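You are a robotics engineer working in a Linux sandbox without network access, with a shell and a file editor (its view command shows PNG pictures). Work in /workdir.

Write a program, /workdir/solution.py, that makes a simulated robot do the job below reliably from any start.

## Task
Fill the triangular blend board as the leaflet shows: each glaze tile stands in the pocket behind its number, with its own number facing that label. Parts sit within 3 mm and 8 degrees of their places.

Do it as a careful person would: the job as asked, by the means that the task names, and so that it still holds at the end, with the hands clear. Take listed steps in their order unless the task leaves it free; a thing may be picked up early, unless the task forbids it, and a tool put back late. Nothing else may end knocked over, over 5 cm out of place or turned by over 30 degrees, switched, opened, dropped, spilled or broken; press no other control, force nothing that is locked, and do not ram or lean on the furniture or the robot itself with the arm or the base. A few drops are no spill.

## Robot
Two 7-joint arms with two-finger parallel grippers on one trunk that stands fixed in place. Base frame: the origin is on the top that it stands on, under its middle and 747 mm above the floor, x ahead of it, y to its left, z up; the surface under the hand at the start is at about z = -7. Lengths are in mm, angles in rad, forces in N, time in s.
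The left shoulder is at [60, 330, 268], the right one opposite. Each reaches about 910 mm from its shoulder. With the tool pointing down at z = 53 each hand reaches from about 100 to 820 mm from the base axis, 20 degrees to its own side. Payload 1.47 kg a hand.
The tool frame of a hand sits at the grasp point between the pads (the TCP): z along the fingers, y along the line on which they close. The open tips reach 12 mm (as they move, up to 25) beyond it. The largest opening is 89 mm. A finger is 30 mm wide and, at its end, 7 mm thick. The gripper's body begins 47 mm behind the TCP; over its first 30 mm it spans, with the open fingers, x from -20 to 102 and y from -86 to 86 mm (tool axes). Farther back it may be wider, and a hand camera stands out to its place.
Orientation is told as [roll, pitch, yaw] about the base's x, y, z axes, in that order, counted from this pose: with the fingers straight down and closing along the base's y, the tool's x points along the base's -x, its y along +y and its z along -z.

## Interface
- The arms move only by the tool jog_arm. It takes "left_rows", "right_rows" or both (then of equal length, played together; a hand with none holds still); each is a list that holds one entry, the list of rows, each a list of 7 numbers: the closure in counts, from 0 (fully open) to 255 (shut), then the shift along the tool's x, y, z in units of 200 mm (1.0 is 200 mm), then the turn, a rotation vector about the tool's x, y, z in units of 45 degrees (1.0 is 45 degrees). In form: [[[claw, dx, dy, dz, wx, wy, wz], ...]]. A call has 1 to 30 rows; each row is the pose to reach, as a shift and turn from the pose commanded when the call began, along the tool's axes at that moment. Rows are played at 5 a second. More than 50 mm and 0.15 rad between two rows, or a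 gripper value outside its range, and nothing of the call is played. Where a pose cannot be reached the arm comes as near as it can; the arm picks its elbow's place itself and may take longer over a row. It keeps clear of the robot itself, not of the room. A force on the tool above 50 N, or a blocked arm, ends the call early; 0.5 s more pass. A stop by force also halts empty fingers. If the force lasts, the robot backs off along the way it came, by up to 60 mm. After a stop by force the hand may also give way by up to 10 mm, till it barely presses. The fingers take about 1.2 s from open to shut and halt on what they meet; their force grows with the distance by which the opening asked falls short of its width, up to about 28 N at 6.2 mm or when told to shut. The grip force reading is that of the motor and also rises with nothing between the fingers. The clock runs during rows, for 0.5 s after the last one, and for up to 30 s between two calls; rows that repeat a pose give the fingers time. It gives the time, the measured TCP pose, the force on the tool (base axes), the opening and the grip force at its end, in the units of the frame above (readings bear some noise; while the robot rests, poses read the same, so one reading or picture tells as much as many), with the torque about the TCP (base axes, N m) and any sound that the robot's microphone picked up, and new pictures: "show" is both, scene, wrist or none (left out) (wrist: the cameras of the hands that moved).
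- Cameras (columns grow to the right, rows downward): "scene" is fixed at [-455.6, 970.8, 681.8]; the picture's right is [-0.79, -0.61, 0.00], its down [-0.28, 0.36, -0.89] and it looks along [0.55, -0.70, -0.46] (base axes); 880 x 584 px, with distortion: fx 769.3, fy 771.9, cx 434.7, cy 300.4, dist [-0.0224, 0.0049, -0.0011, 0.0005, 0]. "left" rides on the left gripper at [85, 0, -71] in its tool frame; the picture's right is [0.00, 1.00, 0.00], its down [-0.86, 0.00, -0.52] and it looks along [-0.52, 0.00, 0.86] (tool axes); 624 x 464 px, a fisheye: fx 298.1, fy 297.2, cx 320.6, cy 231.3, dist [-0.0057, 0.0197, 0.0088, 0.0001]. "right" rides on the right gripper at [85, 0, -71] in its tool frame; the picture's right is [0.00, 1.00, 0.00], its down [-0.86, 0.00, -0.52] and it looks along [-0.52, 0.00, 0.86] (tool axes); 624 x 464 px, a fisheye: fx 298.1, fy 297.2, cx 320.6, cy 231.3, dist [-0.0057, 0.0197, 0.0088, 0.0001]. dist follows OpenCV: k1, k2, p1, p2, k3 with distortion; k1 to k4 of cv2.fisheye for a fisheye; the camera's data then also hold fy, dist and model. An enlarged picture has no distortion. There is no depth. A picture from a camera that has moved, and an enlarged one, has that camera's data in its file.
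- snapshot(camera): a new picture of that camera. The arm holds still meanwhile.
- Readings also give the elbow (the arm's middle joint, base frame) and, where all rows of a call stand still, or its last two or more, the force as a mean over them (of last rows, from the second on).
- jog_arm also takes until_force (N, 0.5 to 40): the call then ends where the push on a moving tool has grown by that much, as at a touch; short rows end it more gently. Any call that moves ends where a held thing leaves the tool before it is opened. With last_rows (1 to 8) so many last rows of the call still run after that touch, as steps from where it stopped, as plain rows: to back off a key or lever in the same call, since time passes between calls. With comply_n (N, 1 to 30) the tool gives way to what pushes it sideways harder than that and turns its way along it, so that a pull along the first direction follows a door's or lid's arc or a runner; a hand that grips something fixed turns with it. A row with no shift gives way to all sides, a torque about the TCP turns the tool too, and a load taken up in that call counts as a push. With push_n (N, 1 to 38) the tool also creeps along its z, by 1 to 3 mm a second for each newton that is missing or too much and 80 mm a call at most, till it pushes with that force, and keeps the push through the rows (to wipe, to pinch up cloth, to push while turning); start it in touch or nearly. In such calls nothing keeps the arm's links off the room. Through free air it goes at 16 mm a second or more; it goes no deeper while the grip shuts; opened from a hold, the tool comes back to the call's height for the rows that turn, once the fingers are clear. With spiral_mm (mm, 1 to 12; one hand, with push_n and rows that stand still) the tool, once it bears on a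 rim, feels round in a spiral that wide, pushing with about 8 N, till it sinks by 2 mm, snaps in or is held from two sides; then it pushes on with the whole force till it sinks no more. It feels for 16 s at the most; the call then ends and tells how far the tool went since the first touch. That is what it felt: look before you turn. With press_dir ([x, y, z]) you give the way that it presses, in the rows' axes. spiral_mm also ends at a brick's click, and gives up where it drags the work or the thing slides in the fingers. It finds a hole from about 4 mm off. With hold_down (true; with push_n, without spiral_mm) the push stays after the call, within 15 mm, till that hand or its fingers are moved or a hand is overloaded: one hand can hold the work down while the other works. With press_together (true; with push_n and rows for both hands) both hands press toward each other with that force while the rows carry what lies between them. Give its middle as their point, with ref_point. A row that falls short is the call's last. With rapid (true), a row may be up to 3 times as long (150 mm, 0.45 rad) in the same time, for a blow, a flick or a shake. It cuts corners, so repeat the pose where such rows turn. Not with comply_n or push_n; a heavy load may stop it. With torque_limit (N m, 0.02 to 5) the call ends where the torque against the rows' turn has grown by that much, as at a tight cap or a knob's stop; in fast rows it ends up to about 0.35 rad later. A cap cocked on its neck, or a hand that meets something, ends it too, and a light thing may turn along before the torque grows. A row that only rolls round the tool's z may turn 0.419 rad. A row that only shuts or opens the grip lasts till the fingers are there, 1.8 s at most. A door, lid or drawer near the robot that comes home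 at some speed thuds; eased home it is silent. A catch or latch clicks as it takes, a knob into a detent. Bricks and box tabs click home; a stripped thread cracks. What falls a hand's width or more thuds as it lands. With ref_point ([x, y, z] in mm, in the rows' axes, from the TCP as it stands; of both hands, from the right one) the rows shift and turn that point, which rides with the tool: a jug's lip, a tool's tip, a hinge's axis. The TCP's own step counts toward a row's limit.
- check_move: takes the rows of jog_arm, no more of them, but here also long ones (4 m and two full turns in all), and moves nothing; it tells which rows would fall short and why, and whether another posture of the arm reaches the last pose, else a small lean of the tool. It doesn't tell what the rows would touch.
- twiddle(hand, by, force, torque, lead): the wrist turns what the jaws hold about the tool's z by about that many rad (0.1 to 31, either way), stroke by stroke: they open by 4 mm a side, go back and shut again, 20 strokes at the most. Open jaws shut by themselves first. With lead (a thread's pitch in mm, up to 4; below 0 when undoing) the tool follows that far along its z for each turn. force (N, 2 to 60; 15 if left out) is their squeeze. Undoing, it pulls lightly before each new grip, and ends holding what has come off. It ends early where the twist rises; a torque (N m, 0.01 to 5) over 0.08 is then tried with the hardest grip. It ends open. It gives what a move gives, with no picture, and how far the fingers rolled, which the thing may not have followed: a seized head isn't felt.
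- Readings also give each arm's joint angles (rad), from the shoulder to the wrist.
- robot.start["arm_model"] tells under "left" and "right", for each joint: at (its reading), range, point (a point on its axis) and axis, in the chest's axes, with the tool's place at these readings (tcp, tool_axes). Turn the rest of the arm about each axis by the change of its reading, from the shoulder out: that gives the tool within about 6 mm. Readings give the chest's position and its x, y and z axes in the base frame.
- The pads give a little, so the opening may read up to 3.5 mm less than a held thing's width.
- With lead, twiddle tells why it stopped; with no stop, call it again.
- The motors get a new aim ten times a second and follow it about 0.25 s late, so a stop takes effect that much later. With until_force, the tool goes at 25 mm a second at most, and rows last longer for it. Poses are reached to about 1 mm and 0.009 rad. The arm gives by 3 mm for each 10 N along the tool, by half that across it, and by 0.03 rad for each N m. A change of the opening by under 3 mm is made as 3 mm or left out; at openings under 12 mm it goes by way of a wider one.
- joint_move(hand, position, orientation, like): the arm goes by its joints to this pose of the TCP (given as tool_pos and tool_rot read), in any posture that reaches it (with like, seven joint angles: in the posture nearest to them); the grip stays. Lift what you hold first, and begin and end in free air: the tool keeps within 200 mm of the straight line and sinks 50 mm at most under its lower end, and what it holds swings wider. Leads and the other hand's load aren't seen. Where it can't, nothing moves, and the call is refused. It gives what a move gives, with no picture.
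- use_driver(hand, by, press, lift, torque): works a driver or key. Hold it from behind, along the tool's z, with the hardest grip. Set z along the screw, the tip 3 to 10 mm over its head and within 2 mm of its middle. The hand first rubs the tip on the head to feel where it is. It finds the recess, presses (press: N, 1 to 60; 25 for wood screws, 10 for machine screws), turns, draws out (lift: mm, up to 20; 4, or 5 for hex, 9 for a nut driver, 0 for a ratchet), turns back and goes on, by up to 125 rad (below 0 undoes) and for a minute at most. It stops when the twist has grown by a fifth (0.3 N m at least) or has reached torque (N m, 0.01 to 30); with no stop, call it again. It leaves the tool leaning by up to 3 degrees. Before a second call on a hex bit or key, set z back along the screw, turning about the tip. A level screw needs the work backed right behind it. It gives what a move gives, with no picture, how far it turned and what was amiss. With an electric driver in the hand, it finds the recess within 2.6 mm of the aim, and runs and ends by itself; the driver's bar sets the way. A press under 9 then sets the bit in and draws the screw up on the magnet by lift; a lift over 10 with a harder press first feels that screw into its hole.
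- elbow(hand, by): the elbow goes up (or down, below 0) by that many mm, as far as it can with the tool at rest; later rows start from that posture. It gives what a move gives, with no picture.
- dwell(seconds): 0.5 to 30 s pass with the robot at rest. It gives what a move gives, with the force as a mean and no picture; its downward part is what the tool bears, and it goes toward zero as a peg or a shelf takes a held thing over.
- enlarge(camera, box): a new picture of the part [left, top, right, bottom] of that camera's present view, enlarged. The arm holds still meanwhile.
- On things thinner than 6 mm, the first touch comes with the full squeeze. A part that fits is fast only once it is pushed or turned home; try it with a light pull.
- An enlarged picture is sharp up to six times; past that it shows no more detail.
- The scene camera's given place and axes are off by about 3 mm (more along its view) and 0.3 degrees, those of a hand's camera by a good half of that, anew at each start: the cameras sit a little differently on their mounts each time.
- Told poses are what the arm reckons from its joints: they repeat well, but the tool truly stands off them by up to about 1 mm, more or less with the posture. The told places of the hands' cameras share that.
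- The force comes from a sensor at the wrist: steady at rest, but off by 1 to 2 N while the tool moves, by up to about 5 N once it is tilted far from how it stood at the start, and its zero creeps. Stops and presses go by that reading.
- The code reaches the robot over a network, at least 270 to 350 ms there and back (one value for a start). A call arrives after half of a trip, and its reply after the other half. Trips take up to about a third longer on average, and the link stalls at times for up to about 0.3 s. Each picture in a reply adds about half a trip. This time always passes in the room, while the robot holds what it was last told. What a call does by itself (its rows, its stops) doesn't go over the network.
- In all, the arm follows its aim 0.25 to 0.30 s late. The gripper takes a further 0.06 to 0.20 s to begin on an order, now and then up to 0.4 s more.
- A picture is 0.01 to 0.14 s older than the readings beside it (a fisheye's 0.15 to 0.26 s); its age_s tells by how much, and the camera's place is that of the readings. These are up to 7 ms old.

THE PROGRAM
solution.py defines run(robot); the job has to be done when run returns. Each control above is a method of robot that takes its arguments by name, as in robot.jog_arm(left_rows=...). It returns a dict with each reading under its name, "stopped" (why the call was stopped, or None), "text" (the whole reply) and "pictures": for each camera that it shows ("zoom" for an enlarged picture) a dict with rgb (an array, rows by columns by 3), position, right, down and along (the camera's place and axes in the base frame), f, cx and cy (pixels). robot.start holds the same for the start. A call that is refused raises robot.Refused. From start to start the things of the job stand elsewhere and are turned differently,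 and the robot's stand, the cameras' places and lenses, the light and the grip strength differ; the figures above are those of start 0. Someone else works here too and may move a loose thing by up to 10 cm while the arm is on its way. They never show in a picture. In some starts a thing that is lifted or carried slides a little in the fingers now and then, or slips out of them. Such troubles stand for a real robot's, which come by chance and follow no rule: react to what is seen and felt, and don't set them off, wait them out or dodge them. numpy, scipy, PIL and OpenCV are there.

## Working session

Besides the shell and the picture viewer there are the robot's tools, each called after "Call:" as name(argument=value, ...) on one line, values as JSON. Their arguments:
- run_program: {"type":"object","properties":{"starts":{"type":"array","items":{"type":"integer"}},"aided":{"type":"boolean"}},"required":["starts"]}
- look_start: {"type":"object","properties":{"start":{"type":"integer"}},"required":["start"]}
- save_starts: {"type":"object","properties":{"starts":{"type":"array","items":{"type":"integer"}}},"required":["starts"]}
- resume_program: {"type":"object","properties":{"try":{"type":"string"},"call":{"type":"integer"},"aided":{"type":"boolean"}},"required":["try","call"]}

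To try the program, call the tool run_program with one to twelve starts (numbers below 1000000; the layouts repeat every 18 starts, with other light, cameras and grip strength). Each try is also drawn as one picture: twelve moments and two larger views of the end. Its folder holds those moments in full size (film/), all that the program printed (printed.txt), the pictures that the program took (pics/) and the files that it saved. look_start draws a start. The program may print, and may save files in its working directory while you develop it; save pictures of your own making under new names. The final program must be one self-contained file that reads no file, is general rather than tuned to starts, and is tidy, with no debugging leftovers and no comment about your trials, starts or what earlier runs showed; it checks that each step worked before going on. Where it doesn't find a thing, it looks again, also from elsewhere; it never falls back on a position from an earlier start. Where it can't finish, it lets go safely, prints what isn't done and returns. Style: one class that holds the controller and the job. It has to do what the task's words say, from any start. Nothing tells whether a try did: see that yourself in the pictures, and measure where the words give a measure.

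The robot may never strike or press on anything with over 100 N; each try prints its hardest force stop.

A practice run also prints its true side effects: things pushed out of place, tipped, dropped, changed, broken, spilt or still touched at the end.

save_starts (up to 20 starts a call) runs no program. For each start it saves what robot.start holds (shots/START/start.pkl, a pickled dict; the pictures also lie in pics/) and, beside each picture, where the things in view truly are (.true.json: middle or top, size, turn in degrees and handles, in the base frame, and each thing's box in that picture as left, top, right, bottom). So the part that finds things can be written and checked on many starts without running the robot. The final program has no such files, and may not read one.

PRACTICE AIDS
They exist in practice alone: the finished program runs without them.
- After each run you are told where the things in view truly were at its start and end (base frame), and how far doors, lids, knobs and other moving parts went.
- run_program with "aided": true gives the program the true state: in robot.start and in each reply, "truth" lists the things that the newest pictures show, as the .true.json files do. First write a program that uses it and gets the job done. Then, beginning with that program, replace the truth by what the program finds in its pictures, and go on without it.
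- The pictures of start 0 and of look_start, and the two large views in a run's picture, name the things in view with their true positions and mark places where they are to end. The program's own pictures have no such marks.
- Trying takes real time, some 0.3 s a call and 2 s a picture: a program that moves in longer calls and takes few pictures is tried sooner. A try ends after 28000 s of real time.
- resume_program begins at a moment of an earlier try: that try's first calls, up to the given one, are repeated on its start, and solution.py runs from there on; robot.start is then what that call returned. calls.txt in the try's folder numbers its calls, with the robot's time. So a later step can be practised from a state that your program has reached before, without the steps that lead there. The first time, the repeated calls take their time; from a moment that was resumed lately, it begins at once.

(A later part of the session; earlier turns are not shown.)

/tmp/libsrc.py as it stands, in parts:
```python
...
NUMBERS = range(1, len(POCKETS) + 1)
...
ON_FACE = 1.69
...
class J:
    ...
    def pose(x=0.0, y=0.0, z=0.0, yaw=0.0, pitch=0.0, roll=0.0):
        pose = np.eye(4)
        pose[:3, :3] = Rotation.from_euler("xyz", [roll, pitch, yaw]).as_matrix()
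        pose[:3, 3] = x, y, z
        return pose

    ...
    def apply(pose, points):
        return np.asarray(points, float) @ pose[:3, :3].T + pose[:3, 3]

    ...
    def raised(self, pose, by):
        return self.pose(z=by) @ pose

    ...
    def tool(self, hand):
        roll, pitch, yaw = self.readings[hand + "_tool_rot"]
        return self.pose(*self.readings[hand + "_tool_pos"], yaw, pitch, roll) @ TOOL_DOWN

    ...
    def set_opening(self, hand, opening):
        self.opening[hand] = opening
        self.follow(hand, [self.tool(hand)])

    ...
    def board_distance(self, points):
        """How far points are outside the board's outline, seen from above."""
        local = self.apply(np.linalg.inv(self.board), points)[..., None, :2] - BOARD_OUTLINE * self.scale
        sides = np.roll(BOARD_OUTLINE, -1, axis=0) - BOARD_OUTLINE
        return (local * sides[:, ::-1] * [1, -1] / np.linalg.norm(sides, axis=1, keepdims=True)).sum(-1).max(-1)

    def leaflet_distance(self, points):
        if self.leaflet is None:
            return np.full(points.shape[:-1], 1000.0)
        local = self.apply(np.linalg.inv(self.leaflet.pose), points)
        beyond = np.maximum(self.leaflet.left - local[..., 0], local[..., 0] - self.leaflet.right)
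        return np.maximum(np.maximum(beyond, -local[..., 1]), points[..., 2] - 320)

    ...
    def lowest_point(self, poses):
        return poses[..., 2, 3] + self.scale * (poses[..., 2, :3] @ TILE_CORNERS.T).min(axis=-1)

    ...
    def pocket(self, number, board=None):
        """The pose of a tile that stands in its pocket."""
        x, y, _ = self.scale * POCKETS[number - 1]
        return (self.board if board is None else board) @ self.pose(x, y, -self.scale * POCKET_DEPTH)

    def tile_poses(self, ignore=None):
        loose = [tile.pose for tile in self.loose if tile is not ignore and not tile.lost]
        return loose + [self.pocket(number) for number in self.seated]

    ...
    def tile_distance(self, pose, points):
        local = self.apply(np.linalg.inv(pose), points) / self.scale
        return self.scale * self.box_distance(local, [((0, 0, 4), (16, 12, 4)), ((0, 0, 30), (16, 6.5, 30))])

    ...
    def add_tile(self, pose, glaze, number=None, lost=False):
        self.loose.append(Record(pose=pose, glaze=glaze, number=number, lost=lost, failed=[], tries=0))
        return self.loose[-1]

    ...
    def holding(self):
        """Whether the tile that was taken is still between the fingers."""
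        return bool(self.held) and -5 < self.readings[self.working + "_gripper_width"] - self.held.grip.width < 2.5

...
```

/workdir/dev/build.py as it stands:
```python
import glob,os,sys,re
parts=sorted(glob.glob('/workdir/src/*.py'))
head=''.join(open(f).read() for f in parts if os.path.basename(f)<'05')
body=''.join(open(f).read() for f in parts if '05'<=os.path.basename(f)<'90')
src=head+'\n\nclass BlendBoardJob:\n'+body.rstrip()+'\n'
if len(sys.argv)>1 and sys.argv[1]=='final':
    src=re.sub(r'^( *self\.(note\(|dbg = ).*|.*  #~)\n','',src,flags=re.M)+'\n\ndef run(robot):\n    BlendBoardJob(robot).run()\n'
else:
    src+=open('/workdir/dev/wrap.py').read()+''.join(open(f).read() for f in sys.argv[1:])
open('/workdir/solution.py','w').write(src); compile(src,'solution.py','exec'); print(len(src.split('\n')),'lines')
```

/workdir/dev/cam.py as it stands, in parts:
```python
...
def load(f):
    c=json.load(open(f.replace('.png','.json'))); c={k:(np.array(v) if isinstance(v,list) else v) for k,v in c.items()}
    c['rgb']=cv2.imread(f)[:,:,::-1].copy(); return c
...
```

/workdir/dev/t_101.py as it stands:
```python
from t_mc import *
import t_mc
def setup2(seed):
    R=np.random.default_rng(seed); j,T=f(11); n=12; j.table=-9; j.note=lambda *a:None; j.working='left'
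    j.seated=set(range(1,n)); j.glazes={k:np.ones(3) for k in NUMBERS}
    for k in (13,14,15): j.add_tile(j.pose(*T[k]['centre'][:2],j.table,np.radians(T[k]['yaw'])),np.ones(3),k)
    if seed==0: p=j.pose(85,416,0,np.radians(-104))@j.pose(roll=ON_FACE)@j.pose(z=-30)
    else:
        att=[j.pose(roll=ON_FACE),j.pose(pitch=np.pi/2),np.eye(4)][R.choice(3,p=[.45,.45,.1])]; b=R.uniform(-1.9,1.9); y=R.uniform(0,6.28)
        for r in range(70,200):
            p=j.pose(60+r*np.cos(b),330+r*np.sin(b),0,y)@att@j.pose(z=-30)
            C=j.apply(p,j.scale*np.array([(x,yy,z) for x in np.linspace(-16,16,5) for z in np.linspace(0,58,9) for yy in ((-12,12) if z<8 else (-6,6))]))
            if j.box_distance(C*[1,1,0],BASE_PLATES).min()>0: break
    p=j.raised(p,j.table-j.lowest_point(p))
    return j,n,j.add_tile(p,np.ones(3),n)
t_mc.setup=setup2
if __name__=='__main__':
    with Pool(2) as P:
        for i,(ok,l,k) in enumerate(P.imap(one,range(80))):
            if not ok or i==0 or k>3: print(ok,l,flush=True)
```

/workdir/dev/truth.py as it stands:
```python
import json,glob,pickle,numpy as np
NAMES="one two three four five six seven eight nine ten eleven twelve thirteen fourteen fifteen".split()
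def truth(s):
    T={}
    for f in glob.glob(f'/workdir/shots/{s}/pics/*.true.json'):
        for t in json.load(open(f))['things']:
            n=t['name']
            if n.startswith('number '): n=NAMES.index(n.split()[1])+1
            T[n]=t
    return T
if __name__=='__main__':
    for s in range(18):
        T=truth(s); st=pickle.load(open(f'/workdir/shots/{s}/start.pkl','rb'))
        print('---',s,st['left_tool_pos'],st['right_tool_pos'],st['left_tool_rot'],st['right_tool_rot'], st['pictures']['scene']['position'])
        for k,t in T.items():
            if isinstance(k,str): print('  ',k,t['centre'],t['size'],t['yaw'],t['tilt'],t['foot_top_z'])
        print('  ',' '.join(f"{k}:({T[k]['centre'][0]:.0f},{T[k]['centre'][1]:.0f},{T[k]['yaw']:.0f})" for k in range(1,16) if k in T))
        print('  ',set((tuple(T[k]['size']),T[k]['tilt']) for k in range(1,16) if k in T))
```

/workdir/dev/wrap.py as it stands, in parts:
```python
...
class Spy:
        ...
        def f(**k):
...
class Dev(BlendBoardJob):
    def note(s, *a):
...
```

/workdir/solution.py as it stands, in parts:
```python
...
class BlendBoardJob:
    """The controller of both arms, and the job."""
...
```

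```bash
cd /workdir && mv src /tmp/src_v2 && cp -r /tmp/src_v1 src && (cd dev; python3 t_plan.py; python3 t_101.py | grep -c False); rm -r src && cp -r /tmp/src_v2 src; cd dev; python3 t_mc.py "range(1000,1300)"
```

```text
0: 7:l0+0.75(21,32) 14:l0+0.15(6,15) 2s
1: 2:l0+0.75(5,30) 2s
2: 5:l0+0.45(22,5) 12:l0+0.45(26,5) 2s
3: 5:l0+0.60(14,5) 7:l0-0.45(28,8) 10:r0+0.00(7,20) 12R:l2+0.60(1,24) 14:r0-0.45(47,8) 3s
4: 7:l0-0.45(20,27) 2s
5: 7:r0-0.30(5,10) 11R:r1-0.30(17,20) 12R:l0-0.45(24,14) 4s
6: 6R:r2+0.00(15,56) 14R:r0-0.15(44,39) 15:r0-0.45(19,27) 4s
7: 5:l0+0.60(19,5) 2s
8: 2s
9: 5R:l1-0.45(13,42) 9:l0+0.30(6,8) 3s
10: 4:l0-0.30(6,10) 2s
11: 2:r0+0.75(5,28) 5:l0-0.45(19,6) 12:l0-0.45(33,6) 2s
12: 12:l0-0.45(44,7) 2s
13: 7R:r1-0.15(1,47) 10:r0-0.45(39,26) 14R:r0-0.45(39,39) 14:r0+0.60(12,1) 15:r0-0.60(37,22) 4s
14: 5:r0+0.00(8,18) 2s
15: 5R:l1-0.45(44,16) 12R:l1-0.30(47,54) 14:r0-0.60(34,4) 4s
16: 12:l0-0.60(48,6) 2s
17: 4:r0-0.60(20,31) 5R:l1-0.45(24,51) 3s
1
False 1159 t6 [380. -23.  14.] [-1.  0.  0.] bd 14 ld 138  5s
[((False, 0), 1), ((True, 1), 30), ((True, 2), 179), ((True, 3), 87), ((True, 4), 3)]multiprocessing.pool.RemoteTraceback: 
"""
Traceback (most recent call last):
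  File "/workdir/dev/t_mc.py", line 17, in one
    j,n,t=setup(seed); p=t.pose; L=[]; t0=time.time()
          ~~~~~^^^^^^
  File "/workdir/dev/t_101.py", line 13, in setup2
    if j.box_distance(C*[1,1,0],BASE_PLATES).min()>0: break
       ^^^^^^^^^^^^^^
AttributeError: 'J' object has no attribute 'box_distance'. Did you mean: 'board_distance'?
"""

The above exception was the direct cause of the following exception:

Traceback (most recent call last):
  File "/workdir/dev/t_101.py", line 19, in <module>
    for i,(ok,l,k) in enumerate(P.imap(one,range(80))):
                      ~~~~~~~~~^^^^^^^^^^^^^^^^^^^^^^^
AttributeError: 'J' object has no attribute 'box_distance'
```

```bash
cd /workdir/dev && cat > t_edge.py <<'EOF'
from t_mc import *
import t_mc,lib
if len(sys.argv)>2: lib.GRIPS+=eval(sys.argv[2])
PTS=np.array([(x,yy,z) for x in np.linspace(-16,16,5) for z in np.linspace(0,58,9) for yy in ((-12,12) if z<8 else (-6,6))])
def setup2(seed):
    R=np.random.default_rng(seed); j,T=f(seed%18); n=int(R.integers(1,16)); j.note=lambda *a:None; j.working='left'
    j.seated=set(range(1,n)); j.glazes={k:np.ones(3) for k in NUMBERS}
    for k in range(n+1,16): j.add_tile(j.pose(*T[k]['centre'][:2],j.table,np.radians(T[k]['yaw'])),np.ones(3),k)
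    for _ in range(100):
        att=[j.pose(roll=ON_FACE),j.pose(pitch=np.pi/2),np.eye(4)][R.choice(3,p=[.45,.45,.1])]; y=R.uniform(0,6.28)
        a=j.pocket(n)[:2,3]; w=T[n]['centre'][:2]-a+R.normal(0,40,2); w/=np.linalg.norm(w)
        for r in range(20,400):
            p=j.pose(*a+r*w,0,y)@att@j.pose(z=-30); C=j.apply(p,j.scale*PTS)
            if j.board_distance(C).min()>0: break
        p=j.raised(p,j.table-j.lowest_point(p)); C=j.apply(p,j.scale*PTS)
        if all(j.tile_distance(q,C).min()>.5 for q in j.tile_poses()) and j.leaflet_distance(C).min()>0: break
    return j,n,j.add_tile(p,np.ones(3),n)
t_mc.setup=setup2
if __name__=='__main__':
    with Pool(2) as P:
        for i,(ok,l,k) in enumerate(P.imap(one,eval(sys.argv[1]))):
            if not ok or k>4 or len(sys.argv)>2: print(ok,l,flush=True)
EOF
time python3 t_edge.py "range(150)"
```

```text
False 13 t14 [ 141. -368.    8.] [-1.  0.  0.] bd 16 ld 286  7s
False 39 t15 [ 280. -115.    8.] [-1.  0.  0.] bd 16 ld 245  6s
False 49 t1 [ 320. -152.    8.] [-1.  0.  0.] bd 15 ld 133  6s
False 90 t10 [ 273. -100.   10.] [-1.  0.  0.] bd 16 ld 206  5s
real	2m17.875s
user	4m7.264s
sys	0m21.094s
```

```bash
cd /workdir/dev && for g in "[(2,29,18,58,12)]" "[(2,29,22,58,12)]"; do echo $g; python3 t_edge.py "[13,39,49,90]" "$g"; done
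```

```text
[(2,29,18,58,12)]
False 13 t14 [ 141. -368.    8.] [-1.  0.  0.] bd 16 ld 286  9s
True 39 t15 [ 280. -115.    8.] [-1.  0.  0.] bd 16 ld 245 15r8L 15r3S 15r0P 4s
True 49 t1 [ 320. -152.    8.] [-1.  0.  0.] bd 15 ld 133 3r0S 1l8L 1l1S 1r0P 3s
False 90 t10 [ 273. -100.   10.] [-1.  0.  0.] bd 16 ld 206  6s
[(2,29,22,58,12)]
False 13 t14 [ 141. -368.    8.] [-1.  0.  0.] bd 16 ld 286  9s
True 39 t15 [ 280. -115.    8.] [-1.  0.  0.] bd 16 ld 245 15r8L 15r3S 15r0P 4s
True 49 t1 [ 320. -152.    8.] [-1.  0.  0.] bd 15 ld 133 1l8L 1l1S 1r0P 2s
True 90 t10 [ 273. -100.   10.] [-1.  0.  0.] bd 16 ld 206 10r8L 10l0S 10l0P 3s
```

```bash
cd /workdir && cat > dev/x_near.py <<'EOF'
_follow = Dev.follow
def follow(s, hand, path, step=40.0, **o):
    done = s.__dict__.setdefault('planted', set()); path = list(path)
    if s.first['truth'] and s.planting and not o and step == 40 and s.holding() and s.number not in done and len(path) == 1 and path[0][2, 3] > s.tool(hand)[2, 3] + 50:
        foot = min((np.array(p) for p in ((60, 330), (60, -330), (0, 0))), key=lambda p: np.linalg.norm(p - s.tool(hand)[:2, 3])); d = foot - s.tool(hand)[:2, 3]
        if np.linalg.norm(d) < 160:
            done.add(s.number); d *= 1 - 108 / np.linalg.norm(d)
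            BlendBoardJob.follow(s, hand, [s.pose(*d, 70) @ s.tool(hand)])
            s.set_opening(hand, s.held.grip.opening); s.set_opening(hand, 0); s.note('TESTDROP'); return False
    return _follow(s, hand, path, step, **o)
Dev.follow = follow
Dev.planting = property(lambda s: abs(s.first['left_tool_pos'][0] - SKIP) > .05)
EOF
python3 - <<'EOF'
import json;print(json.load(open('/workdir/runs/022_start101/pics/000_left.json')))
EOF
echo "SKIP = 0
Dev.planting = property(lambda s: np.abs(np.subtract(s.first['pictures']['left']['position'], $(python3 -c "import json;print(json.load(open('/workdir/runs/022_start101/pics/000_left.json'))['position'])"))).max() > .2)" >> dev/x_near.py; python3 dev/build.py dev/x_near.py
```

```text
{'position': [390.4, 336.2, 391.5], 'right': [-0.0007, 1.0, -0.0018], 'down': [0.8555, 0.0015, 0.518], 'along': [0.518, -0.0012, -0.8555], 'f': 298.1, 'cx': 320.6, 'cy': 231.3, 'fy': 297.2, 'dist': [-0.0057, 0.0197, 0.0088, 0.0001], 'model': 'fisheye', 'age_s': 0.159}
1675 lines
```

Call:
run_program(starts=[101,3,5,9,13,15,11,17], aided=true)

```text
start 101: the program ran to its end; ended at 1033 s after 552 calls; force stops 0; side effects: none; picture: runs/024_start101/film.png
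truly, at the start (base frame, mm): number one tile middle [318.0, 266.0, 20.0], turned -96.0 degrees; number two tile middle [179.0, -292.0, 20.0], turned -77.0 degrees; number three tile middle [378.0, 287.0, 20.0], turned -74.0 degrees; number four tile middle [213.0, -171.0, 21.0], turned -67.0 degrees; number five tile middle [193.0, 386.0, 21.0], turned -107.0 degrees; number six tile middle [391.0, -169.0, 21.0], turned -53.0 degrees; number seven tile middle [176.0, 227.0, 20.0], turned -84.0 degrees; number eight tile middle [501.0, 315.0, 20.0], turned -75.0 degrees; number nine tile middle [350.0, 340.0, 20.0], turned -134.0 degrees; number ten tile middle [344.0, -238.0, 20.0], turned -122.0 degrees; number eleven tile middle [463.0, -247.0, 21.0], turned -80.0 degrees; number twelve tile middle [139.0, 426.0, 20.0], turned -89.0 degrees; number thirteen tile middle [259.0, 290.0, 20.0], turned -89.0 degrees; number fourteen tile middle [292.0, -169.0, 21.0], turned 90.0 degrees; number fifteen tile middle [341.0, -181.0, 21.0], turned -87.0 degrees; leaflet middle [660.0, -6.0, 126.0], turned -84.0 degrees
truly, at the end (base frame, mm): number one tile middle [482.0, 55.0, 42.0], turned -89.0 degrees; number two tile middle [429.0, 82.0, 42.0], turned -89.0 degrees; number three tile middle [431.0, 24.0, 42.0], turned -88.0 degrees; number four tile middle [378.0, 110.0, 43.0], turned -89.0 degrees; number five tile middle [379.0, 51.0, 43.0], turned -89.0 degrees; number six tile middle [382.0, -7.0, 43.0], turned -89.0 degrees; number seven tile middle [326.0, 137.0, 42.0], turned -89.0 degrees; number eight tile middle [328.0, 79.0, 42.0], turned -88.0 degrees; number nine tile middle [330.0, 21.0, 42.0], turned -88.0 degrees; number ten tile middle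 [331.0, -37.0, 42.0], turned -88.0 degrees; number eleven tile middle [274.0, 164.0, 43.0], turned -89.0 degrees; number twelve tile middle [277.0, 106.0, 42.0], turned -89.0 degrees; number thirteen tile middle [277.0, 49.0, 42.0], turned -89.0 degrees; number fourteen tile middle [279.0, -10.0, 43.0], turned -89.0 degrees; number fifteen tile middle [281.0, -67.0, 43.0], turned -88.0 degrees; blend board middle [376.0, 51.0, 5.0], turned -88.0 degrees
All tiles are in their pockets.

start 3: the program ran to its end; ended at 1364 s after 743 calls; force stops 0; side effects: none; picture: runs/024_start3/film.png
truly, at the start (base frame, mm): number one tile middle [385.0, 306.0, 22.0], turned -77.0 degrees; number two tile middle [350.0, -300.0, 21.0], turned -103.0 degrees; number three tile middle [320.0, 279.0, 22.0], turned -94.0 degrees; number four tile middle [161.0, -178.0, 22.0], turned -71.0 degrees; number five tile middle [165.0, 410.0, 22.0], turned 139.0 degrees; number six tile middle [410.0, -133.0, 22.0], turned -82.0 degrees; number seven tile middle [135.0, 239.0, 22.0], turned -69.0 degrees; number eight tile middle [445.0, 329.0, 21.0], turned -101.0 degrees; number nine tile middle [300.0, 360.0, 21.0], turned -91.0 degrees; number ten tile middle [477.0, -179.0, 21.0], turned -98.0 degrees; number eleven tile middle [430.0, -200.0, 22.0], turned -107.0 degrees; number thirteen tile middle [456.0, 442.0, 22.0], turned -102.0 degrees; number fourteen tile middle [212.0, -289.0, 22.0], turned -42.0 degrees; number fifteen tile middle [338.0, -152.0, 22.0], turned -112.0 degrees; leaflet middle [640.0, -12.0, 122.0], turned -87.0 degrees; blend board middle [366.0, 66.0, 6.0], turned -89.0 degrees
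truly, at the end (base frame, mm): number one tile middle [477.0, 68.0, 45.0], turned -88.0 degrees; number two tile middle [423.0, 98.0, 45.0], turned -89.0 degrees; number three tile middle [424.0, 37.0, 45.0], turned -88.0 degrees; number four tile middle [368.0, 127.0, 45.0], turned -89.0 degrees; number five tile middle [369.0, 67.0, 45.0], turned -88.0 degrees; number six tile middle [371.0, 5.0, 45.0], turned -89.0 degrees; number seven tile middle [314.0, 157.0, 45.0], turned -89.0 degrees; number eight tile middle [315.0, 96.0, 45.0], turned -88.0 degrees; number nine tile middle [317.0, 35.0, 44.0], turned -88.0 degrees; number ten tile middle [317.0, -26.0, 44.0], turned -89.0 degrees; number eleven tile middle [259.0, 187.0, 45.0], turned -89.0 degrees; number twelve tile middle [262.0, 126.0, 45.0], turned -89.0 degrees; number thirteen tile middle [263.0, 64.0, 45.0], turned -89.0 degrees; number fourteen tile middle [264.0, 3.0, 45.0], turned -89.0 degrees; number fifteen tile middle [264.0, -58.0, 45.0], turned -89.0 degrees; blend board middle [366.0, 66.0, 6.0], turned -89.0 degrees
A tile has slipped out of the fingers.
A tile has slipped out of the fingers.
A tile has slipped out of the fingers.
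A tile has slipped out of the fingers.
All tiles are in their pockets.

start 5: the program ran to its end; ended at 289 s after 177 calls; force stops 0; side effects: none; picture: runs/024_start5/film.png
truly, at the start (base frame, mm): number one tile middle [276.0, 281.0, 29.0], turned 19.0 degrees; number two tile middle [186.0, -259.0, 29.0], turned 75.0 degrees; number three tile middle [354.0, 265.0, 29.0], turned -68.0 degrees; number four tile middle [108.0, -135.0, 29.0], turned -52.0 degrees; number five tile middle [319.0, 416.0, 30.0], turned -86.0 degrees; number six tile middle [397.0, -156.0, 30.0], turned -80.0 degrees; number seven tile middle [184.0, 283.0, 29.0], turned -90.0 degrees; number eight tile middle [433.0, 362.0, 29.0], turned 12.0 degrees; number nine tile middle [368.0, 333.0, 29.0], turned -92.0 degrees; number ten tile middle [317.0, -236.0, 29.0], turned -47.0 degrees; number eleven tile middle [522.0, -175.0, 30.0], turned -86.0 degrees; number twelve tile middle [150.0, 403.0, 29.0], turned -123.0 degrees; number thirteen tile middle [213.0, 429.0, 29.0], turned -116.0 degrees; number fourteen tile middle [252.0, -175.0, 29.0], turned 39.0 degrees; number fifteen tile middle [342.0, -150.0, 30.0], turned -105.0 degrees; leaflet middle [619.0, 139.0, 125.0], turned -91.0 degrees
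truly, at the end (base frame, mm): number one tile middle [450.0, 71.0, 51.0], turned -85.0 degrees; number two tile middle [177.0, -268.0, 29.0], turned 75.0 degrees; number three tile middle [354.0, 265.0, 29.0], turned -68.0 degrees; number four tile middle [108.0, -135.0, 29.0], turned -52.0 degrees; number five tile middle [319.0, 416.0, 30.0], turned -86.0 degrees; number six tile middle [397.0, -156.0, 30.0], turned -80.0 degrees; number seven tile middle [184.0, 283.0, 29.0], turned -90.0 degrees; number eight tile middle [433.0, 362.0, 29.0], turned 12.0 degrees; number nine tile middle [368.0, 333.0, 29.0], turned -92.0 degrees; number ten tile middle [317.0, -236.0, 29.0], turned -47.0 degrees; number eleven tile middle [522.0, -175.0, 30.0], turned -86.0 degrees; number twelve tile middle [150.0, 403.0, 29.0], turned -123.0 degrees; number thirteen tile middle [213.0, 429.0, 29.0], turned -116.0 degrees; number fourteen tile middle [252.0, -175.0, 29.0], turned 39.0 degrees; number fifteen tile middle [342.0, -150.0, 30.0], turned -105.0 degrees; blend board middle [344.0, 63.0, 14.0], turned -86.0 degrees
Stopped early: there is no way to put a tile down
Not done: tiles [2, 3, 4, 5, 6, 7, 8, 9, 10, 11, 12, 13, 14, 15] are not in their pockets.

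start 9: the program ran to its end; ended at 1405 s after 763 calls; force stops 0; side effects: none; picture: runs/024_start9/film.png
truly, at the start (base frame, mm): number one tile middle [343.0, 280.0, 26.0], turned -99.0 degrees; number two tile middle [432.0, -308.0, 26.0], turned 176.0 degrees; number three tile middle [448.0, 261.0, 26.0], turned -84.0 degrees; number four tile middle [279.0, -175.0, 26.0], turned -104.0 degrees; number five tile middle [164.0, 366.0, 27.0], turned -72.0 degrees; number six tile middle [486.0, -109.0, 27.0], turned -84.0 degrees; number seven tile middle [119.0, 222.0, 26.0], turned -108.0 degrees; number eight tile middle [480.0, 325.0, 26.0], turned -52.0 degrees; number nine tile middle [241.0, 374.0, 26.0], turned -113.0 degrees; number ten tile middle [497.0, -232.0, 26.0], turned -122.0 degrees; number eleven tile middle [463.0, -162.0, 27.0], turned 168.0 degrees; number twelve tile middle [228.0, 423.0, 26.0], turned -83.0 degrees; number thirteen tile middle [245.0, 310.0, 26.0], turned -54.0 degrees; number fourteen tile middle [410.0, -198.0, 26.0], turned -99.0 degrees; number fifteen tile middle [378.0, -141.0, 27.0], turned -44.0 degrees; blend board middle [382.0, 68.0, 12.0], turned -84.0 degrees
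truly, at the end (base frame, mm): number one tile middle [482.0, 73.0, 47.0], turned -85.0 degrees; number two tile middle [432.0, 96.0, 47.0], turned -84.0 degrees; number three tile middle [436.0, 40.0, 47.0], turned -85.0 degrees; number four tile middle [380.0, 118.0, 47.0], turned -85.0 degrees; number five tile middle [386.0, 64.0, 47.0], turned -84.0 degrees; number six tile middle [390.0, 10.0, 47.0], turned -85.0 degrees; number seven tile middle [331.0, 141.0, 47.0], turned -85.0 degrees; number eight tile middle [335.0, 86.0, 47.0], turned -84.0 degrees; number nine tile middle [339.0, 33.0, 47.0], turned -85.0 degrees; number ten tile middle [344.0, -22.0, 47.0], turned -84.0 degrees; number eleven tile middle [279.0, 165.0, 48.0], turned -85.0 degrees; number twelve tile middle [285.0, 110.0, 47.0], turned -85.0 degrees; number thirteen tile middle [289.0, 55.0, 47.0], turned -85.0 degrees; number fourteen tile middle [295.0, 0.0, 47.0], turned -85.0 degrees; number fifteen tile middle [299.0, -54.0, 48.0], turned -85.0 degrees; blend board middle [382.0, 64.0, 12.0], turned -85.0 degrees
A tile has slipped out of the fingers.
A tile has slipped out of the fingers.
A tile has slipped out of the fingers.
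A tile has slipped out of the fingers.
All tiles are in their pockets.

start 13: the program ran to its end; ended at 1245 s after 663 calls; force stops 0; side effects: none; picture: runs/024_start13/film.png
truly, at the start (base frame, mm): number one tile middle [293.0, -30.0, 21.0], turned -41.0 degrees; number two tile middle [38.0, -542.0, 21.0], turned -81.0 degrees; number three tile middle [380.0, -67.0, 21.0], turned -87.0 degrees; number four tile middle [208.0, -497.0, 21.0], turned 131.0 degrees; number five tile middle [143.0, 86.0, 21.0], turned -158.0 degrees; number six tile middle [382.0, -474.0, 21.0], turned -69.0 degrees; number eight tile middle [244.0, 11.0, 21.0], turned -85.0 degrees; number nine tile middle [377.0, 52.0, 20.0], turned -96.0 degrees; number ten tile middle [302.0, -551.0, 20.0], turned -108.0 degrees; number eleven tile middle [409.0, -553.0, 21.0], turned 27.0 degrees; number twelve tile middle [68.0, 123.0, 21.0], turned -60.0 degrees; number thirteen tile middle [209.0, 122.0, 21.0], turned -85.0 degrees; number fourteen tile middle [79.0, -482.0, 21.0], turned -131.0 degrees; number fifteen tile middle [338.0, -484.0, 21.0], turned -92.0 degrees; leaflet middle [574.0, -243.0, 136.0], turned -92.0 degrees; blend board middle [294.0, -256.0, 7.0], turned -92.0 degrees
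truly, at the end (base frame, mm): number one tile middle [393.0, -260.0, 42.0], turned -91.0 degrees; number two tile middle [345.0, -231.0, 42.0], turned -92.0 degrees; number three tile middle [344.0, -286.0, 42.0], turned -92.0 degrees; number four tile middle [297.0, -201.0, 42.0], turned -92.0 degrees; number five tile middle [297.0, -257.0, 42.0], turned -92.0 degrees; number six tile middle [295.0, -312.0, 42.0], turned -92.0 degrees; number seven tile middle [250.0, -173.0, 42.0], turned -92.0 degrees; number eight tile middle [249.0, -228.0, 42.0], turned -92.0 degrees; number nine tile middle [247.0, -284.0, 41.0], turned -92.0 degrees; number ten tile middle [245.0, -339.0, 41.0], turned -92.0 degrees; number eleven tile middle [203.0, -143.0, 42.0], turned -92.0 degrees; number twelve tile middle [201.0, -200.0, 42.0], turned -92.0 degrees; number thirteen tile middle [199.0, -255.0, 42.0], turned -92.0 degrees; number fourteen tile middle [197.0, -310.0, 42.0], turned -92.0 degrees; number fifteen tile middle [196.0, -365.0, 42.0], turned -92.0 degrees; blend board middle [293.0, -257.0, 7.0], turned -92.0 degrees
A tile has slipped out of the fingers.
A tile has slipped out of the fingers.
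A tile has slipped out of the fingers.
All tiles are in their pockets.

start 15: the program ran to its end; ended at 1281 s after 699 calls; force stops 0; side effects: none; picture: runs/024_start15/film.png
truly, at the start (base frame, mm): number one tile middle [374.0, 235.0, 27.0], turned -79.0 degrees; number two tile middle [325.0, -327.0, 26.0], turned -162.0 degrees; number three tile middle [324.0, 220.0, 27.0], turned -57.0 degrees; number four tile middle [203.0, -231.0, 27.0], turned -66.0 degrees; number five tile middle [179.0, 284.0, 27.0], turned 79.0 degrees; number six tile middle [476.0, -172.0, 27.0], turned -74.0 degrees; number seven tile middle [181.0, 151.0, 27.0], turned -2.0 degrees; number eight tile middle [491.0, 269.0, 26.0], turned -88.0 degrees; number nine tile middle [249.0, 298.0, 26.0], turned -93.0 degrees; number ten tile middle [428.0, -317.0, 26.0], turned -88.0 degrees; number eleven tile middle [486.0, -237.0, 27.0], turned -77.0 degrees; number twelve tile middle [175.0, 418.0, 27.0], turned -49.0 degrees; number thirteen tile middle [300.0, 371.0, 27.0], turned -92.0 degrees; number fourteen tile middle [202.0, -319.0, 27.0], turned -65.0 degrees; number fifteen tile middle [416.0, -213.0, 27.0], turned -46.0 degrees; blend board middle [391.0, 13.0, 11.0], turned -84.0 degrees
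truly, at the end (base frame, mm): number one tile middle [501.0, 24.0, 50.0], turned -84.0 degrees; number two tile middle [444.0, 50.0, 49.0], turned -84.0 degrees; number three tile middle [451.0, -11.0, 50.0], turned -84.0 degrees; number four tile middle [388.0, 73.0, 50.0], turned -84.0 degrees; number five tile middle [395.0, 13.0, 50.0], turned -84.0 degrees; number six tile middle [401.0, -47.0, 50.0], turned -84.0 degrees; number seven tile middle [333.0, 98.0, 50.0], turned -84.0 degrees; number eight tile middle [338.0, 39.0, 49.0], turned -84.0 degrees; number nine tile middle [345.0, -22.0, 49.0], turned -84.0 degrees; number ten tile middle [350.0, -83.0, 49.0], turned -84.0 degrees; number eleven tile middle [277.0, 123.0, 50.0], turned -84.0 degrees; number twelve tile middle [283.0, 62.0, 50.0], turned -84.0 degrees; number thirteen tile middle [288.0, 3.0, 50.0], turned -84.0 degrees; number fourteen tile middle [294.0, -57.0, 50.0], turned -84.0 degrees; number fifteen tile middle [301.0, -118.0, 50.0], turned -84.0 degrees; blend board middle [391.0, 13.0, 11.0], turned -84.0 degrees
A tile has slipped out of the fingers.
A tile has slipped out of the fingers.
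A tile has slipped out of the fingers.
A tile has slipped out of the fingers.
All tiles are in their pockets.

start 11: the program ran to its end; ended at 898 s after 592 calls; force stops 0; side effects: none; picture: runs/024_start11/film.png
truly, at the start (base frame, mm): number one tile middle [318.0, 266.0, 20.0], turned -96.0 degrees; number two tile middle [179.0, -292.0, 20.0], turned -77.0 degrees; number three tile middle [378.0, 287.0, 20.0], turned -74.0 degrees; number four tile middle [213.0, -171.0, 21.0], turned -67.0 degrees; number five tile middle [193.0, 386.0, 21.0], turned -107.0 degrees; number six tile middle [391.0, -169.0, 21.0], turned -53.0 degrees; number seven tile middle [176.0, 227.0, 20.0], turned -84.0 degrees; number eight tile middle [501.0, 315.0, 20.0], turned -75.0 degrees; number nine tile middle [350.0, 340.0, 20.0], turned -134.0 degrees; number ten tile middle [344.0, -238.0, 20.0], turned -122.0 degrees; number eleven tile middle [463.0, -247.0, 21.0], turned -80.0 degrees; number twelve tile middle [139.0, 426.0, 20.0], turned -89.0 degrees; number thirteen tile middle [259.0, 290.0, 20.0], turned -89.0 degrees; number fourteen tile middle [292.0, -169.0, 21.0], turned 90.0 degrees; number fifteen tile middle [341.0, -181.0, 21.0], turned -87.0 degrees; blend board middle [378.0, 51.0, 5.0], turned -88.0 degrees
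truly, at the end (base frame, mm): number one tile middle [484.0, 54.0, 42.0], turned -88.0 degrees; number two tile middle [432.0, 82.0, 42.0], turned -88.0 degrees; number three tile middle [433.0, 23.0, 42.0], turned -88.0 degrees; number four tile middle [379.0, 109.0, 43.0], turned -89.0 degrees; number five tile middle [381.0, 52.0, 43.0], turned -88.0 degrees; number six tile middle [383.0, -7.0, 43.0], turned -89.0 degrees; number seven tile middle [150.0, 296.0, 7.0], turned 95.0 degrees; number eight tile middle [501.0, 315.0, 20.0], turned -75.0 degrees; number nine tile middle [350.0, 340.0, 20.0], turned -134.0 degrees; number ten tile middle [344.0, -238.0, 20.0], turned -122.0 degrees; number eleven tile middle [463.0, -247.0, 21.0], turned -80.0 degrees; number twelve tile middle [139.0, 426.0, 20.0], turned -89.0 degrees; number thirteen tile middle [259.0, 290.0, 20.0], turned -89.0 degrees; number fourteen tile middle [292.0, -169.0, 21.0], turned 90.0 degrees; number fifteen tile middle [341.0, -181.0, 21.0], turned -87.0 degrees; blend board middle [378.0, 51.0, 5.0], turned -88.0 degrees
A tile has slipped out of the fingers.
A tile has slipped out of the fingers.
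A tile has slipped out of the fingers.
A tile has slipped out of the fingers.
Stopped early: the right arm cannot be moved out of the way
Not done: tiles [7, 8, 9, 10, 11, 12, 13, 14, 15] are not in their pockets.

start 17: the program ran to its end; ended at 1197 s after 642 calls; force stops 0; side effects: none; picture: runs/024_start17/film.png
truly, at the start (base frame, mm): number one tile middle [350.0, 225.0, 23.0], turned -127.0 degrees; number two tile middle [365.0, -369.0, 22.0], turned -120.0 degrees; number three tile middle [413.0, 164.0, 23.0], turned -74.0 degrees; number four tile middle [179.0, -276.0, 23.0], turned -83.0 degrees; number five tile middle [173.0, 297.0, 23.0], turned -92.0 degrees; number six tile middle [480.0, -222.0, 23.0], turned -78.0 degrees; number seven tile middle [212.0, 203.0, 23.0], turned -81.0 degrees; number eight tile middle [462.0, 263.0, 22.0], turned -63.0 degrees; number nine tile middle [400.0, 282.0, 22.0], turned -92.0 degrees; number ten tile middle [329.0, -307.0, 22.0], turned -80.0 degrees; number eleven tile middle [414.0, -287.0, 23.0], turned -105.0 degrees; number twelve tile middle [308.0, 398.0, 23.0], turned -68.0 degrees; number thirteen tile middle [308.0, 332.0, 23.0], turned -83.0 degrees; number fourteen tile middle [284.0, -339.0, 23.0], turned -92.0 degrees; number fifteen tile middle [265.0, -251.0, 23.0], turned -116.0 degrees; blend board middle [363.0, -32.0, 7.0], turned -90.0 degrees
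truly, at the end (base frame, mm): number one tile middle [472.0, -33.0, 45.0], turned -90.0 degrees; number two tile middle [420.0, -2.0, 45.0], turned -90.0 degrees; number three tile middle [419.0, -63.0, 45.0], turned -89.0 degrees; number four tile middle [367.0, 28.0, 46.0], turned -90.0 degrees; number five tile middle [367.0, -32.0, 46.0], turned -90.0 degrees; number six tile middle [367.0, -92.0, 46.0], turned -90.0 degrees; number seven tile middle [314.0, 58.0, 45.0], turned -90.0 degrees; number eight tile middle [314.0, -2.0, 45.0], turned -90.0 degrees; number nine tile middle [314.0, -62.0, 45.0], turned -90.0 degrees; number ten tile middle [315.0, -123.0, 45.0], turned -90.0 degrees; number eleven tile middle [261.0, 88.0, 46.0], turned -90.0 degrees; number twelve tile middle [261.0, 28.0, 45.0], turned -90.0 degrees; number thirteen tile middle [261.0, -32.0, 45.0], turned -90.0 degrees; number fourteen tile middle [261.0, -93.0, 46.0], turned -90.0 degrees; number fifteen tile middle [261.0, -153.0, 46.0], turned -90.0 degrees; blend board middle [363.0, -32.0, 7.0], turned -90.0 degrees
A tile has slipped out of the fingers.
A tile has slipped out of the fingers.
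All tiles are in their pockets.
```

```bash
cd /workdir && for s in 5 11; do echo == $s; grep -v "  view" runs/024_start$s/log.txt | tail -$([ $s = 5 ] && echo 22 || echo 42) | cut -c1-270; done; echo; grep -h "DROP\|STOP\|REFUSED\|SHORT" runs/024_start101/log.txt | cut -c1-200
```

```text
== 5
[157 t271] SHORT left hand would fall short: row 1, 2, 3, 4, 5, 6, 7, 8 (row 1: the arm would meet the other arm; short by 36.0 mm and 0.0 rad; another posture of the arm reaches the last pose)
[158 t271] SHORT left hand would fall short: row 1, 2, 3, 4, 5 (row 1: the arm would meet the other arm; short by 35.0 mm and 0.0 rad; no clear posture reaches the last pose from here; it does with the tool turned by [-0.122, 0.227, 0.0] rad about the base axes)
[159 t271] SHORT left hand would fall short: row 1, 2, 3 (row 1: the arm would meet the other arm; short by 29.0 mm and 0.0 rad; no clear posture reaches the last pose from here; it does with the tool turned by [0.07, 0.244, 0.0] rad about the base axes)
[159 t271] detour left [149.95  44.    64.23]
[160 t271] SHORT left hand would fall short: row 1, 2, 3, 4, 5, 6, 7, 8 (row 1: the arm would meet the other arm; short by 36.0 mm and 0.0 rad; another posture of the arm reaches the last pose)
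[161 t271] SHORT left hand would fall short: row 1, 2, 3, 4, 5 (row 1: the arm would meet the other arm; short by 35.0 mm and 0.0 rad; no clear posture reaches the last pose from here; it does with the tool turned by [-0.122, 0.227, 0.0] rad about the base axes)
[162 t271] SHORT left hand would fall short: row 1, 2, 3 (row 1: the arm would meet the other arm; short by 29.0 mm and 0.0 rad; no clear posture reaches the last pose from here; it does with the tool turned by [0.07, 0.244, 0.0] rad about the base axes)
[163 t271] SHORT left hand would fall short: row 1, 2, 3, 4, 5, 6 (row 1: the arm would meet the other arm; short by 28.0 mm and 0.0 rad; another posture of the arm reaches the last pose)
[164 t271] SHORT left hand would fall short: row 1, 2, 3, 4, 5, 6, 7, 8, 9, 10 (row 1: the arm would meet the other arm; short by 33.0 mm and 0.0 rad; another posture of the arm reaches the last pose)
[165 t271] SHORT left hand would fall short: row 1, 2, 3, 4, 5, 6, 7, 8, 9, 10, 11, 12, 13, 14 (row 1: the arm would meet the other arm; short by 38.0 mm and 0.0 rad; another posture of the arm reaches the last pose)
[165 t271] detour left [ 186.01 -260.91   64.23]
[166 t271] SHORT left hand would fall short: row 1, 2, 3, 4, 5, 6, 7, 8 (row 1: the arm would meet the other arm; short by 36.0 mm and 0.0 rad; another posture of the arm reaches the last pose)
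[167 t271] SHORT left hand would fall short: row 1, 2, 3, 4, 5 (row 1: the arm would meet the other arm; short by 35.0 mm and 0.0 rad; no clear posture reaches the last pose from here; it does with the tool turned by [-0.122, 0.227, 0.0] rad about the base axes)
[168 t271] SHORT left hand would fall short: row 1, 2, 3 (row 1: the arm would meet the other arm; short by 29.0 mm and 0.0 rad; no clear posture reaches the last pose from here; it does with the tool turned by [0.07, 0.244, 0.0] rad about the base axes)
[168 t271] detour left [ 186.01 -260.91   64.23]
[169 t271] SHORT left hand would fall short: row 1, 2, 3, 4, 5, 6, 7, 8 (row 1: the arm would meet the other arm; short by 36.0 mm and 0.0 rad; another posture of the arm reaches the last pose)
[170 t271] SHORT left hand would fall short: row 1, 2, 3, 4, 5 (row 1: the arm would meet the other arm; short by 35.0 mm and 0.0 rad; no clear posture reaches the last pose from here; it does with the tool turned by [-0.122, 0.227, 0.0] rad about the base axes)
[171 t271] SHORT left hand would fall short: row 1, 2, 3 (row 1: the arm would meet the other arm; short by 29.0 mm and 0.0 rad; no clear posture reaches the last pose from here; it does with the tool turned by [0.07, 0.244, 0.0] rad about the base axes)
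[175 t288] SHORT left hand would fall short: row 1, 2, 3, 4 (row 1: the arm would meet the other arm; short by 36.0 mm and 0.0 rad; no clear posture reaches the last pose from here; it does with the tool turned by [0.07, 0.244, 0.0] rad about the base axes)
[176 t288] SHORT left hand would fall short: row 1, 2, 3 (row 1: the arm would meet the other arm; short by 29.0 mm and 0.0 rad; no clear posture reaches the last pose from here; it does with the tool turned by [0.07, 0.244, 0.0] rad about the base axes)
[177 t288] SHORT left hand would fall short: row 1, 2 (row 1: the arm would meet the other arm; short by 22.0 mm and 0.0 rad; no clear posture reaches the last pose from here; it does with the tool turned by [0.07, 0.244, 0.0] rad about the base axes)
[177 t288] END cpu 17.27 seated 1 BAD {2: [339.3, -234.8, -22.1, 161, 0], 3: [-229.9, -30.6, -22.1, 18, 0], 4: [239.2, -252.7, -22.1, 34, 0], 5: [-353.9, -3.8, -21.1, 0, 0], 6: [164.0, 34.1, -21.1, 6, 0], 7: [-143.3, -96.6, -22.1, -4, 0], 8: [-263.0, 157.3, -22.1, 98, 0
== 11
[558 t854] SHORT right hand would fall short: row 1, 2, 3 (row 1: the arm would meet the other arm; short by 25.0 mm and 0.0 rad; no clear posture reaches the last pose from here; it does with the tool turned by [-0.035, 0.262, 0.0] rad about the base axes)
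[559 t854] SHORT right hand would fall short: row 1, 2 (row 1: the arm would meet the other arm; short by 26.0 mm and 0.0 rad; another posture of the arm reaches the last pose)
[560 t854] SHORT right hand would fall short: row 1, 2, 3, 4 (row 1: the arm would meet the other arm; short by 31.0 mm and 0.0 rad; another posture of the arm reaches the last pose)
[561 t854] SHORT right hand would fall short: row 1, 2, 3, 4, 5, 6 (row 1: the arm would meet the other arm; short by 37.0 mm and 0.0 rad; another posture of the arm reaches the last pose)
[561 t854] detour right [159.52 213.94 175.46]
[562 t854] SHORT right hand would fall short: row 1, 2, 3, 4, 5, 6, 7 (row 1: the arm would meet the other arm; short by 37.0 mm and 0.0 rad; another posture of the arm reaches the last pose)
[563 t854] SHORT right hand would fall short: row 1, 2, 3, 4, 5 (row 1: the arm would meet the other arm; short by 30.0 mm and 0.0 rad; no clear posture reaches the last pose from here; it does with the tool turned by [0.157, 0.209, 0.0] rad about the base axes)
[564 t854] SHORT right hand would fall short: row 1, 2, 3 (row 1: the arm would meet the other arm; short by 25.0 mm and 0.0 rad; no clear posture reaches the last pose from here; it does with the tool turned by [-0.035, 0.262, 0.0] rad about the base axes)
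[564 t854] detour right [159.52 213.94 175.46]
[565 t854] SHORT right hand would fall short: row 1, 2, 3, 4, 5, 6, 7 (row 1: the arm would meet the other arm; short by 37.0 mm and 0.0 rad; another posture of the arm reaches the last pose)
[566 t854] SHORT right hand would fall short: row 1, 2, 3, 4, 5 (row 1: the arm would meet the other arm; short by 30.0 mm and 0.0 rad; no clear posture reaches the last pose from here; it does with the tool turned by [0.157, 0.209, 0.0] rad about the base axes)
[567 t854] SHORT right hand would fall short: row 1, 2, 3 (row 1: the arm would meet the other arm; short by 25.0 mm and 0.0 rad; no clear posture reaches the last pose from here; it does with the tool turned by [-0.035, 0.262, 0.0] rad about the base axes)
[568 t854] SHORT right hand would fall short: row 1, 2 (row 1: the arm would meet the other arm; short by 26.0 mm and 0.0 rad; no clear posture reaches the last pose from here; it does with the tool turned by [-0.035, 0.262, 0.0] rad about the base axes)
[569 t854] SHORT right hand would fall short: row 1 (row 1: the arm would meet the other arm; short by 31.0 mm and 0.0 rad; no clear posture reaches the last pose from here; it does with the tool turned by [-0.035, 0.262, 0.0] rad about the base axes)
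[570 t854] SHORT right hand would fall short: row 1 (row 1: the arm would meet the other arm; short by 14.0 mm and 0.0 rad; no clear posture reaches the last pose from here; it does with the tool turned by [-0.035, 0.262, 0.0] rad about the base axes)
[571 t854] SHORT right hand would fall short: row 1, 2 (row 1: the arm would meet the other arm; short by 26.0 mm and 0.0 rad; another posture of the arm reaches the last pose)
[572 t854] SHORT right hand would fall short: row 1, 2, 3, 4 (row 1: the arm would meet the other arm; short by 31.0 mm and 0.0 rad; another posture of the arm reaches the last pose)
[573 t854] SHORT right hand would fall short: row 1, 2, 3, 4, 5, 6 (row 1: the arm would meet the other arm; short by 37.0 mm and 0.0 rad; another posture of the arm reaches the last pose)
[573 t854] detour right [ 390. -330.  360.]
[574 t854] SHORT right hand would fall short: row 1, 2, 3, 4, 5, 6, 7 (row 1: the arm would meet the other arm; short by 37.0 mm and 0.0 rad; another posture of the arm reaches the last pose)
[575 t854] SHORT right hand would fall short: row 1, 2, 3, 4, 5 (row 1: the arm would meet the other arm; short by 30.0 mm and 0.0 rad; no clear posture reaches the last pose from here; it does with the tool turned by [0.157, 0.209, 0.0] rad about the base axes)
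[576 t854] SHORT right hand would fall short: row 1, 2, 3 (row 1: the arm would meet the other arm; short by 25.0 mm and 0.0 rad; no clear posture reaches the last pose from here; it does with the tool turned by [-0.035, 0.262, 0.0] rad about the base axes)
[576 t854] detour right [ 390. -330.  360.]
[577 t854] SHORT right hand would fall short: row 1, 2, 3, 4, 5, 6, 7 (row 1: the arm would meet the other arm; short by 37.0 mm and 0.0 rad; another posture of the arm reaches the last pose)
[578 t854] SHORT right hand would fall short: row 1, 2, 3, 4, 5 (row 1: the arm would meet the other arm; short by 30.0 mm and 0.0 rad; no clear posture reaches the last pose from here; it does with the tool turned by [0.157, 0.209, 0.0] rad about the base axes)
[579 t854] SHORT right hand would fall short: row 1, 2, 3 (row 1: the arm would meet the other arm; short by 25.0 mm and 0.0 rad; no clear posture reaches the last pose from here; it does with the tool turned by [-0.035, 0.262, 0.0] rad about the base axes)
[580 t854] REFUSED joint_move it found no way there; nothing moved
[581 t854] SHORT right hand would fall short: row 1 (row 1: the arm would meet the other arm; short by 26.0 mm and 0.0 rad; another posture of the arm reaches the last pose)
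[582 t854] SHORT right hand would fall short: row 1, 2 (row 1: the arm would meet the other arm; short by 31.0 mm and 0.0 rad; another posture of the arm reaches the last pose)
[583 t854] SHORT right hand would fall short: row 1, 2, 3, 4 (row 1: the arm would meet the other arm; short by 37.0 mm and 0.0 rad; another posture of the arm reaches the last pose)
[583 t854] detour right [-204.83 -693.82  360.  ]
[584 t854] SHORT right hand would fall short: row 1, 2, 3, 4, 5, 6, 7 (row 1: the arm would meet the other arm; short by 37.0 mm and 0.0 rad; another posture of the arm reaches the last pose)
[585 t854] SHORT right hand would fall short: row 1, 2, 3, 4, 5 (row 1: the arm would meet the other arm; short by 30.0 mm and 0.0 rad; no clear posture reaches the last pose from here; it does with the tool turned by [0.157, 0.209, 0.0] rad about the base axes)
[586 t854] SHORT right hand would fall short: row 1, 2, 3 (row 1: the arm would meet the other arm; short by 25.0 mm and 0.0 rad; no clear posture reaches the last pose from here; it does with the tool turned by [-0.035, 0.262, 0.0] rad about the base axes)
[586 t854] detour right [-204.83 -693.82  360.  ]
[587 t854] SHORT right hand would fall short: row 1, 2, 3, 4, 5, 6, 7 (row 1: the arm would meet the other arm; short by 37.0 mm and 0.0 rad; another posture of the arm reaches the last pose)
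[588 t854] SHORT right hand would fall short: row 1, 2, 3, 4, 5 (row 1: the arm would meet the other arm; short by 30.0 mm and 0.0 rad; no clear posture reaches the last pose from here; it does with the tool turned by [0.157, 0.209, 0.0] rad about the base axes)
[589 t854] SHORT right hand would fall short: row 1, 2, 3 (row 1: the arm would meet the other arm; short by 25.0 mm and 0.0 rad; no clear posture reaches the last pose from here; it does with the tool turned by [-0.035, 0.262, 0.0] rad about the base axes)
[590 t854] SHORT right hand would fall short: row 1, 2, 3 (row 1: the arm would meet the other arm; short by 37.0 mm and 0.0 rad; no clear posture reaches the last pose from here; it does with the tool turned by [-0.035, 0.262, 0.0] rad about the base axes)
[591 t854] SHORT right hand would fall short: row 1, 2 (row 1: the arm would meet the other arm; short by 32.0 mm and 0.0 rad; no clear posture reaches the last pose from here; it does with the tool turned by [-0.035, 0.262, 0.0] rad about the base axes)
[592 t854] SHORT right hand would fall short: row 1 (row 1: the arm would meet the other arm; short by 32.0 mm and 0.0 rad; no clear posture reaches the last pose from here; it does with the tool turned by [-0.035, 0.262, 0.0] rad about the base axes)
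[592 t854] END cpu 64.26 seated 6 BAD {7: [-95.9, -148.2, -22.0, 4, 0], 8: [-230.5, 179.7, -22.0, 13, 0], 9: [-318.8, 29.6, -22.0, -46, 0], 10: [200.6, 3.5, -22.0, -34, 0], 11: [416.8, 173.1, -21.0, 8, 0], 12: [-325.1, -127.2, -22.0, -1, 0], 13: [-243.0, -12.0, -22.0, -

[118 t258] SHORT right hand would fall short: row 29, 30 (row 29: the arm would meet the robot's body; short by 7.0 mm and 0.035 rad; no clear posture reaches the last pose from here; it does with the
[119 t258] SHORT right hand would fall short: row 28, 29, 30 (row 28: the arm would meet the robot's body; short by 7.0 mm and 0.017 rad; no clear posture reaches the last pose from here; it does with
[120 t258] SHORT right hand would fall short: row 28, 29, 30 (row 28: the arm would meet the robot's body; short by 32.0 mm and 0.0 rad; no clear posture reaches the last pose from here; it does with 
[127 t274] SHORT right hand would fall short: row 4, 5 (row 4: the arm would meet the robot's body; short by 10.0 mm and 0.0 rad; no clear posture reaches the last pose from here; it does with the too
[132 t286] SHORT right hand would fall short: row 4, 5 (row 4: the arm would meet the robot's body; short by 9.0 mm and 0.0 rad; no clear posture reaches the last pose from here; it does with the tool
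[280 t544] SHORT right hand would fall short: row 5, 6, 7, 8, 9, 10, 11, 12, 13, 14, 15, 16, 17, 18, 19, 20, 21, 22, 23, 24, 25, 26 (row 5: the arm would meet the other arm; short by 1.0 mm and 0.279 
[281 t544] SHORT right hand would fall short: row 5, 6, 7, 8, 9, 10, 11, 12, 13, 14, 15, 16, 17, 18, 19, 20, 21, 22, 23, 24, 25 (row 5: the arm would meet the other arm; short by 0.0 mm and 0.087 rad;
[282 t544] SHORT right hand would fall short: row 6, 7, 8, 9, 10, 11, 12, 13, 14, 15, 16, 17, 18, 19, 20, 21, 22, 23, 24, 25, 26, 27, 28, 29, 30 (row 6: the arm would meet the other arm; short by 1.0 
[283 t544] SHORT right hand would fall short: row 5, 6 (row 5: the arm would meet the other arm; short by 13.0 mm and 0.0 rad; another posture of the arm reaches the last pose)
```

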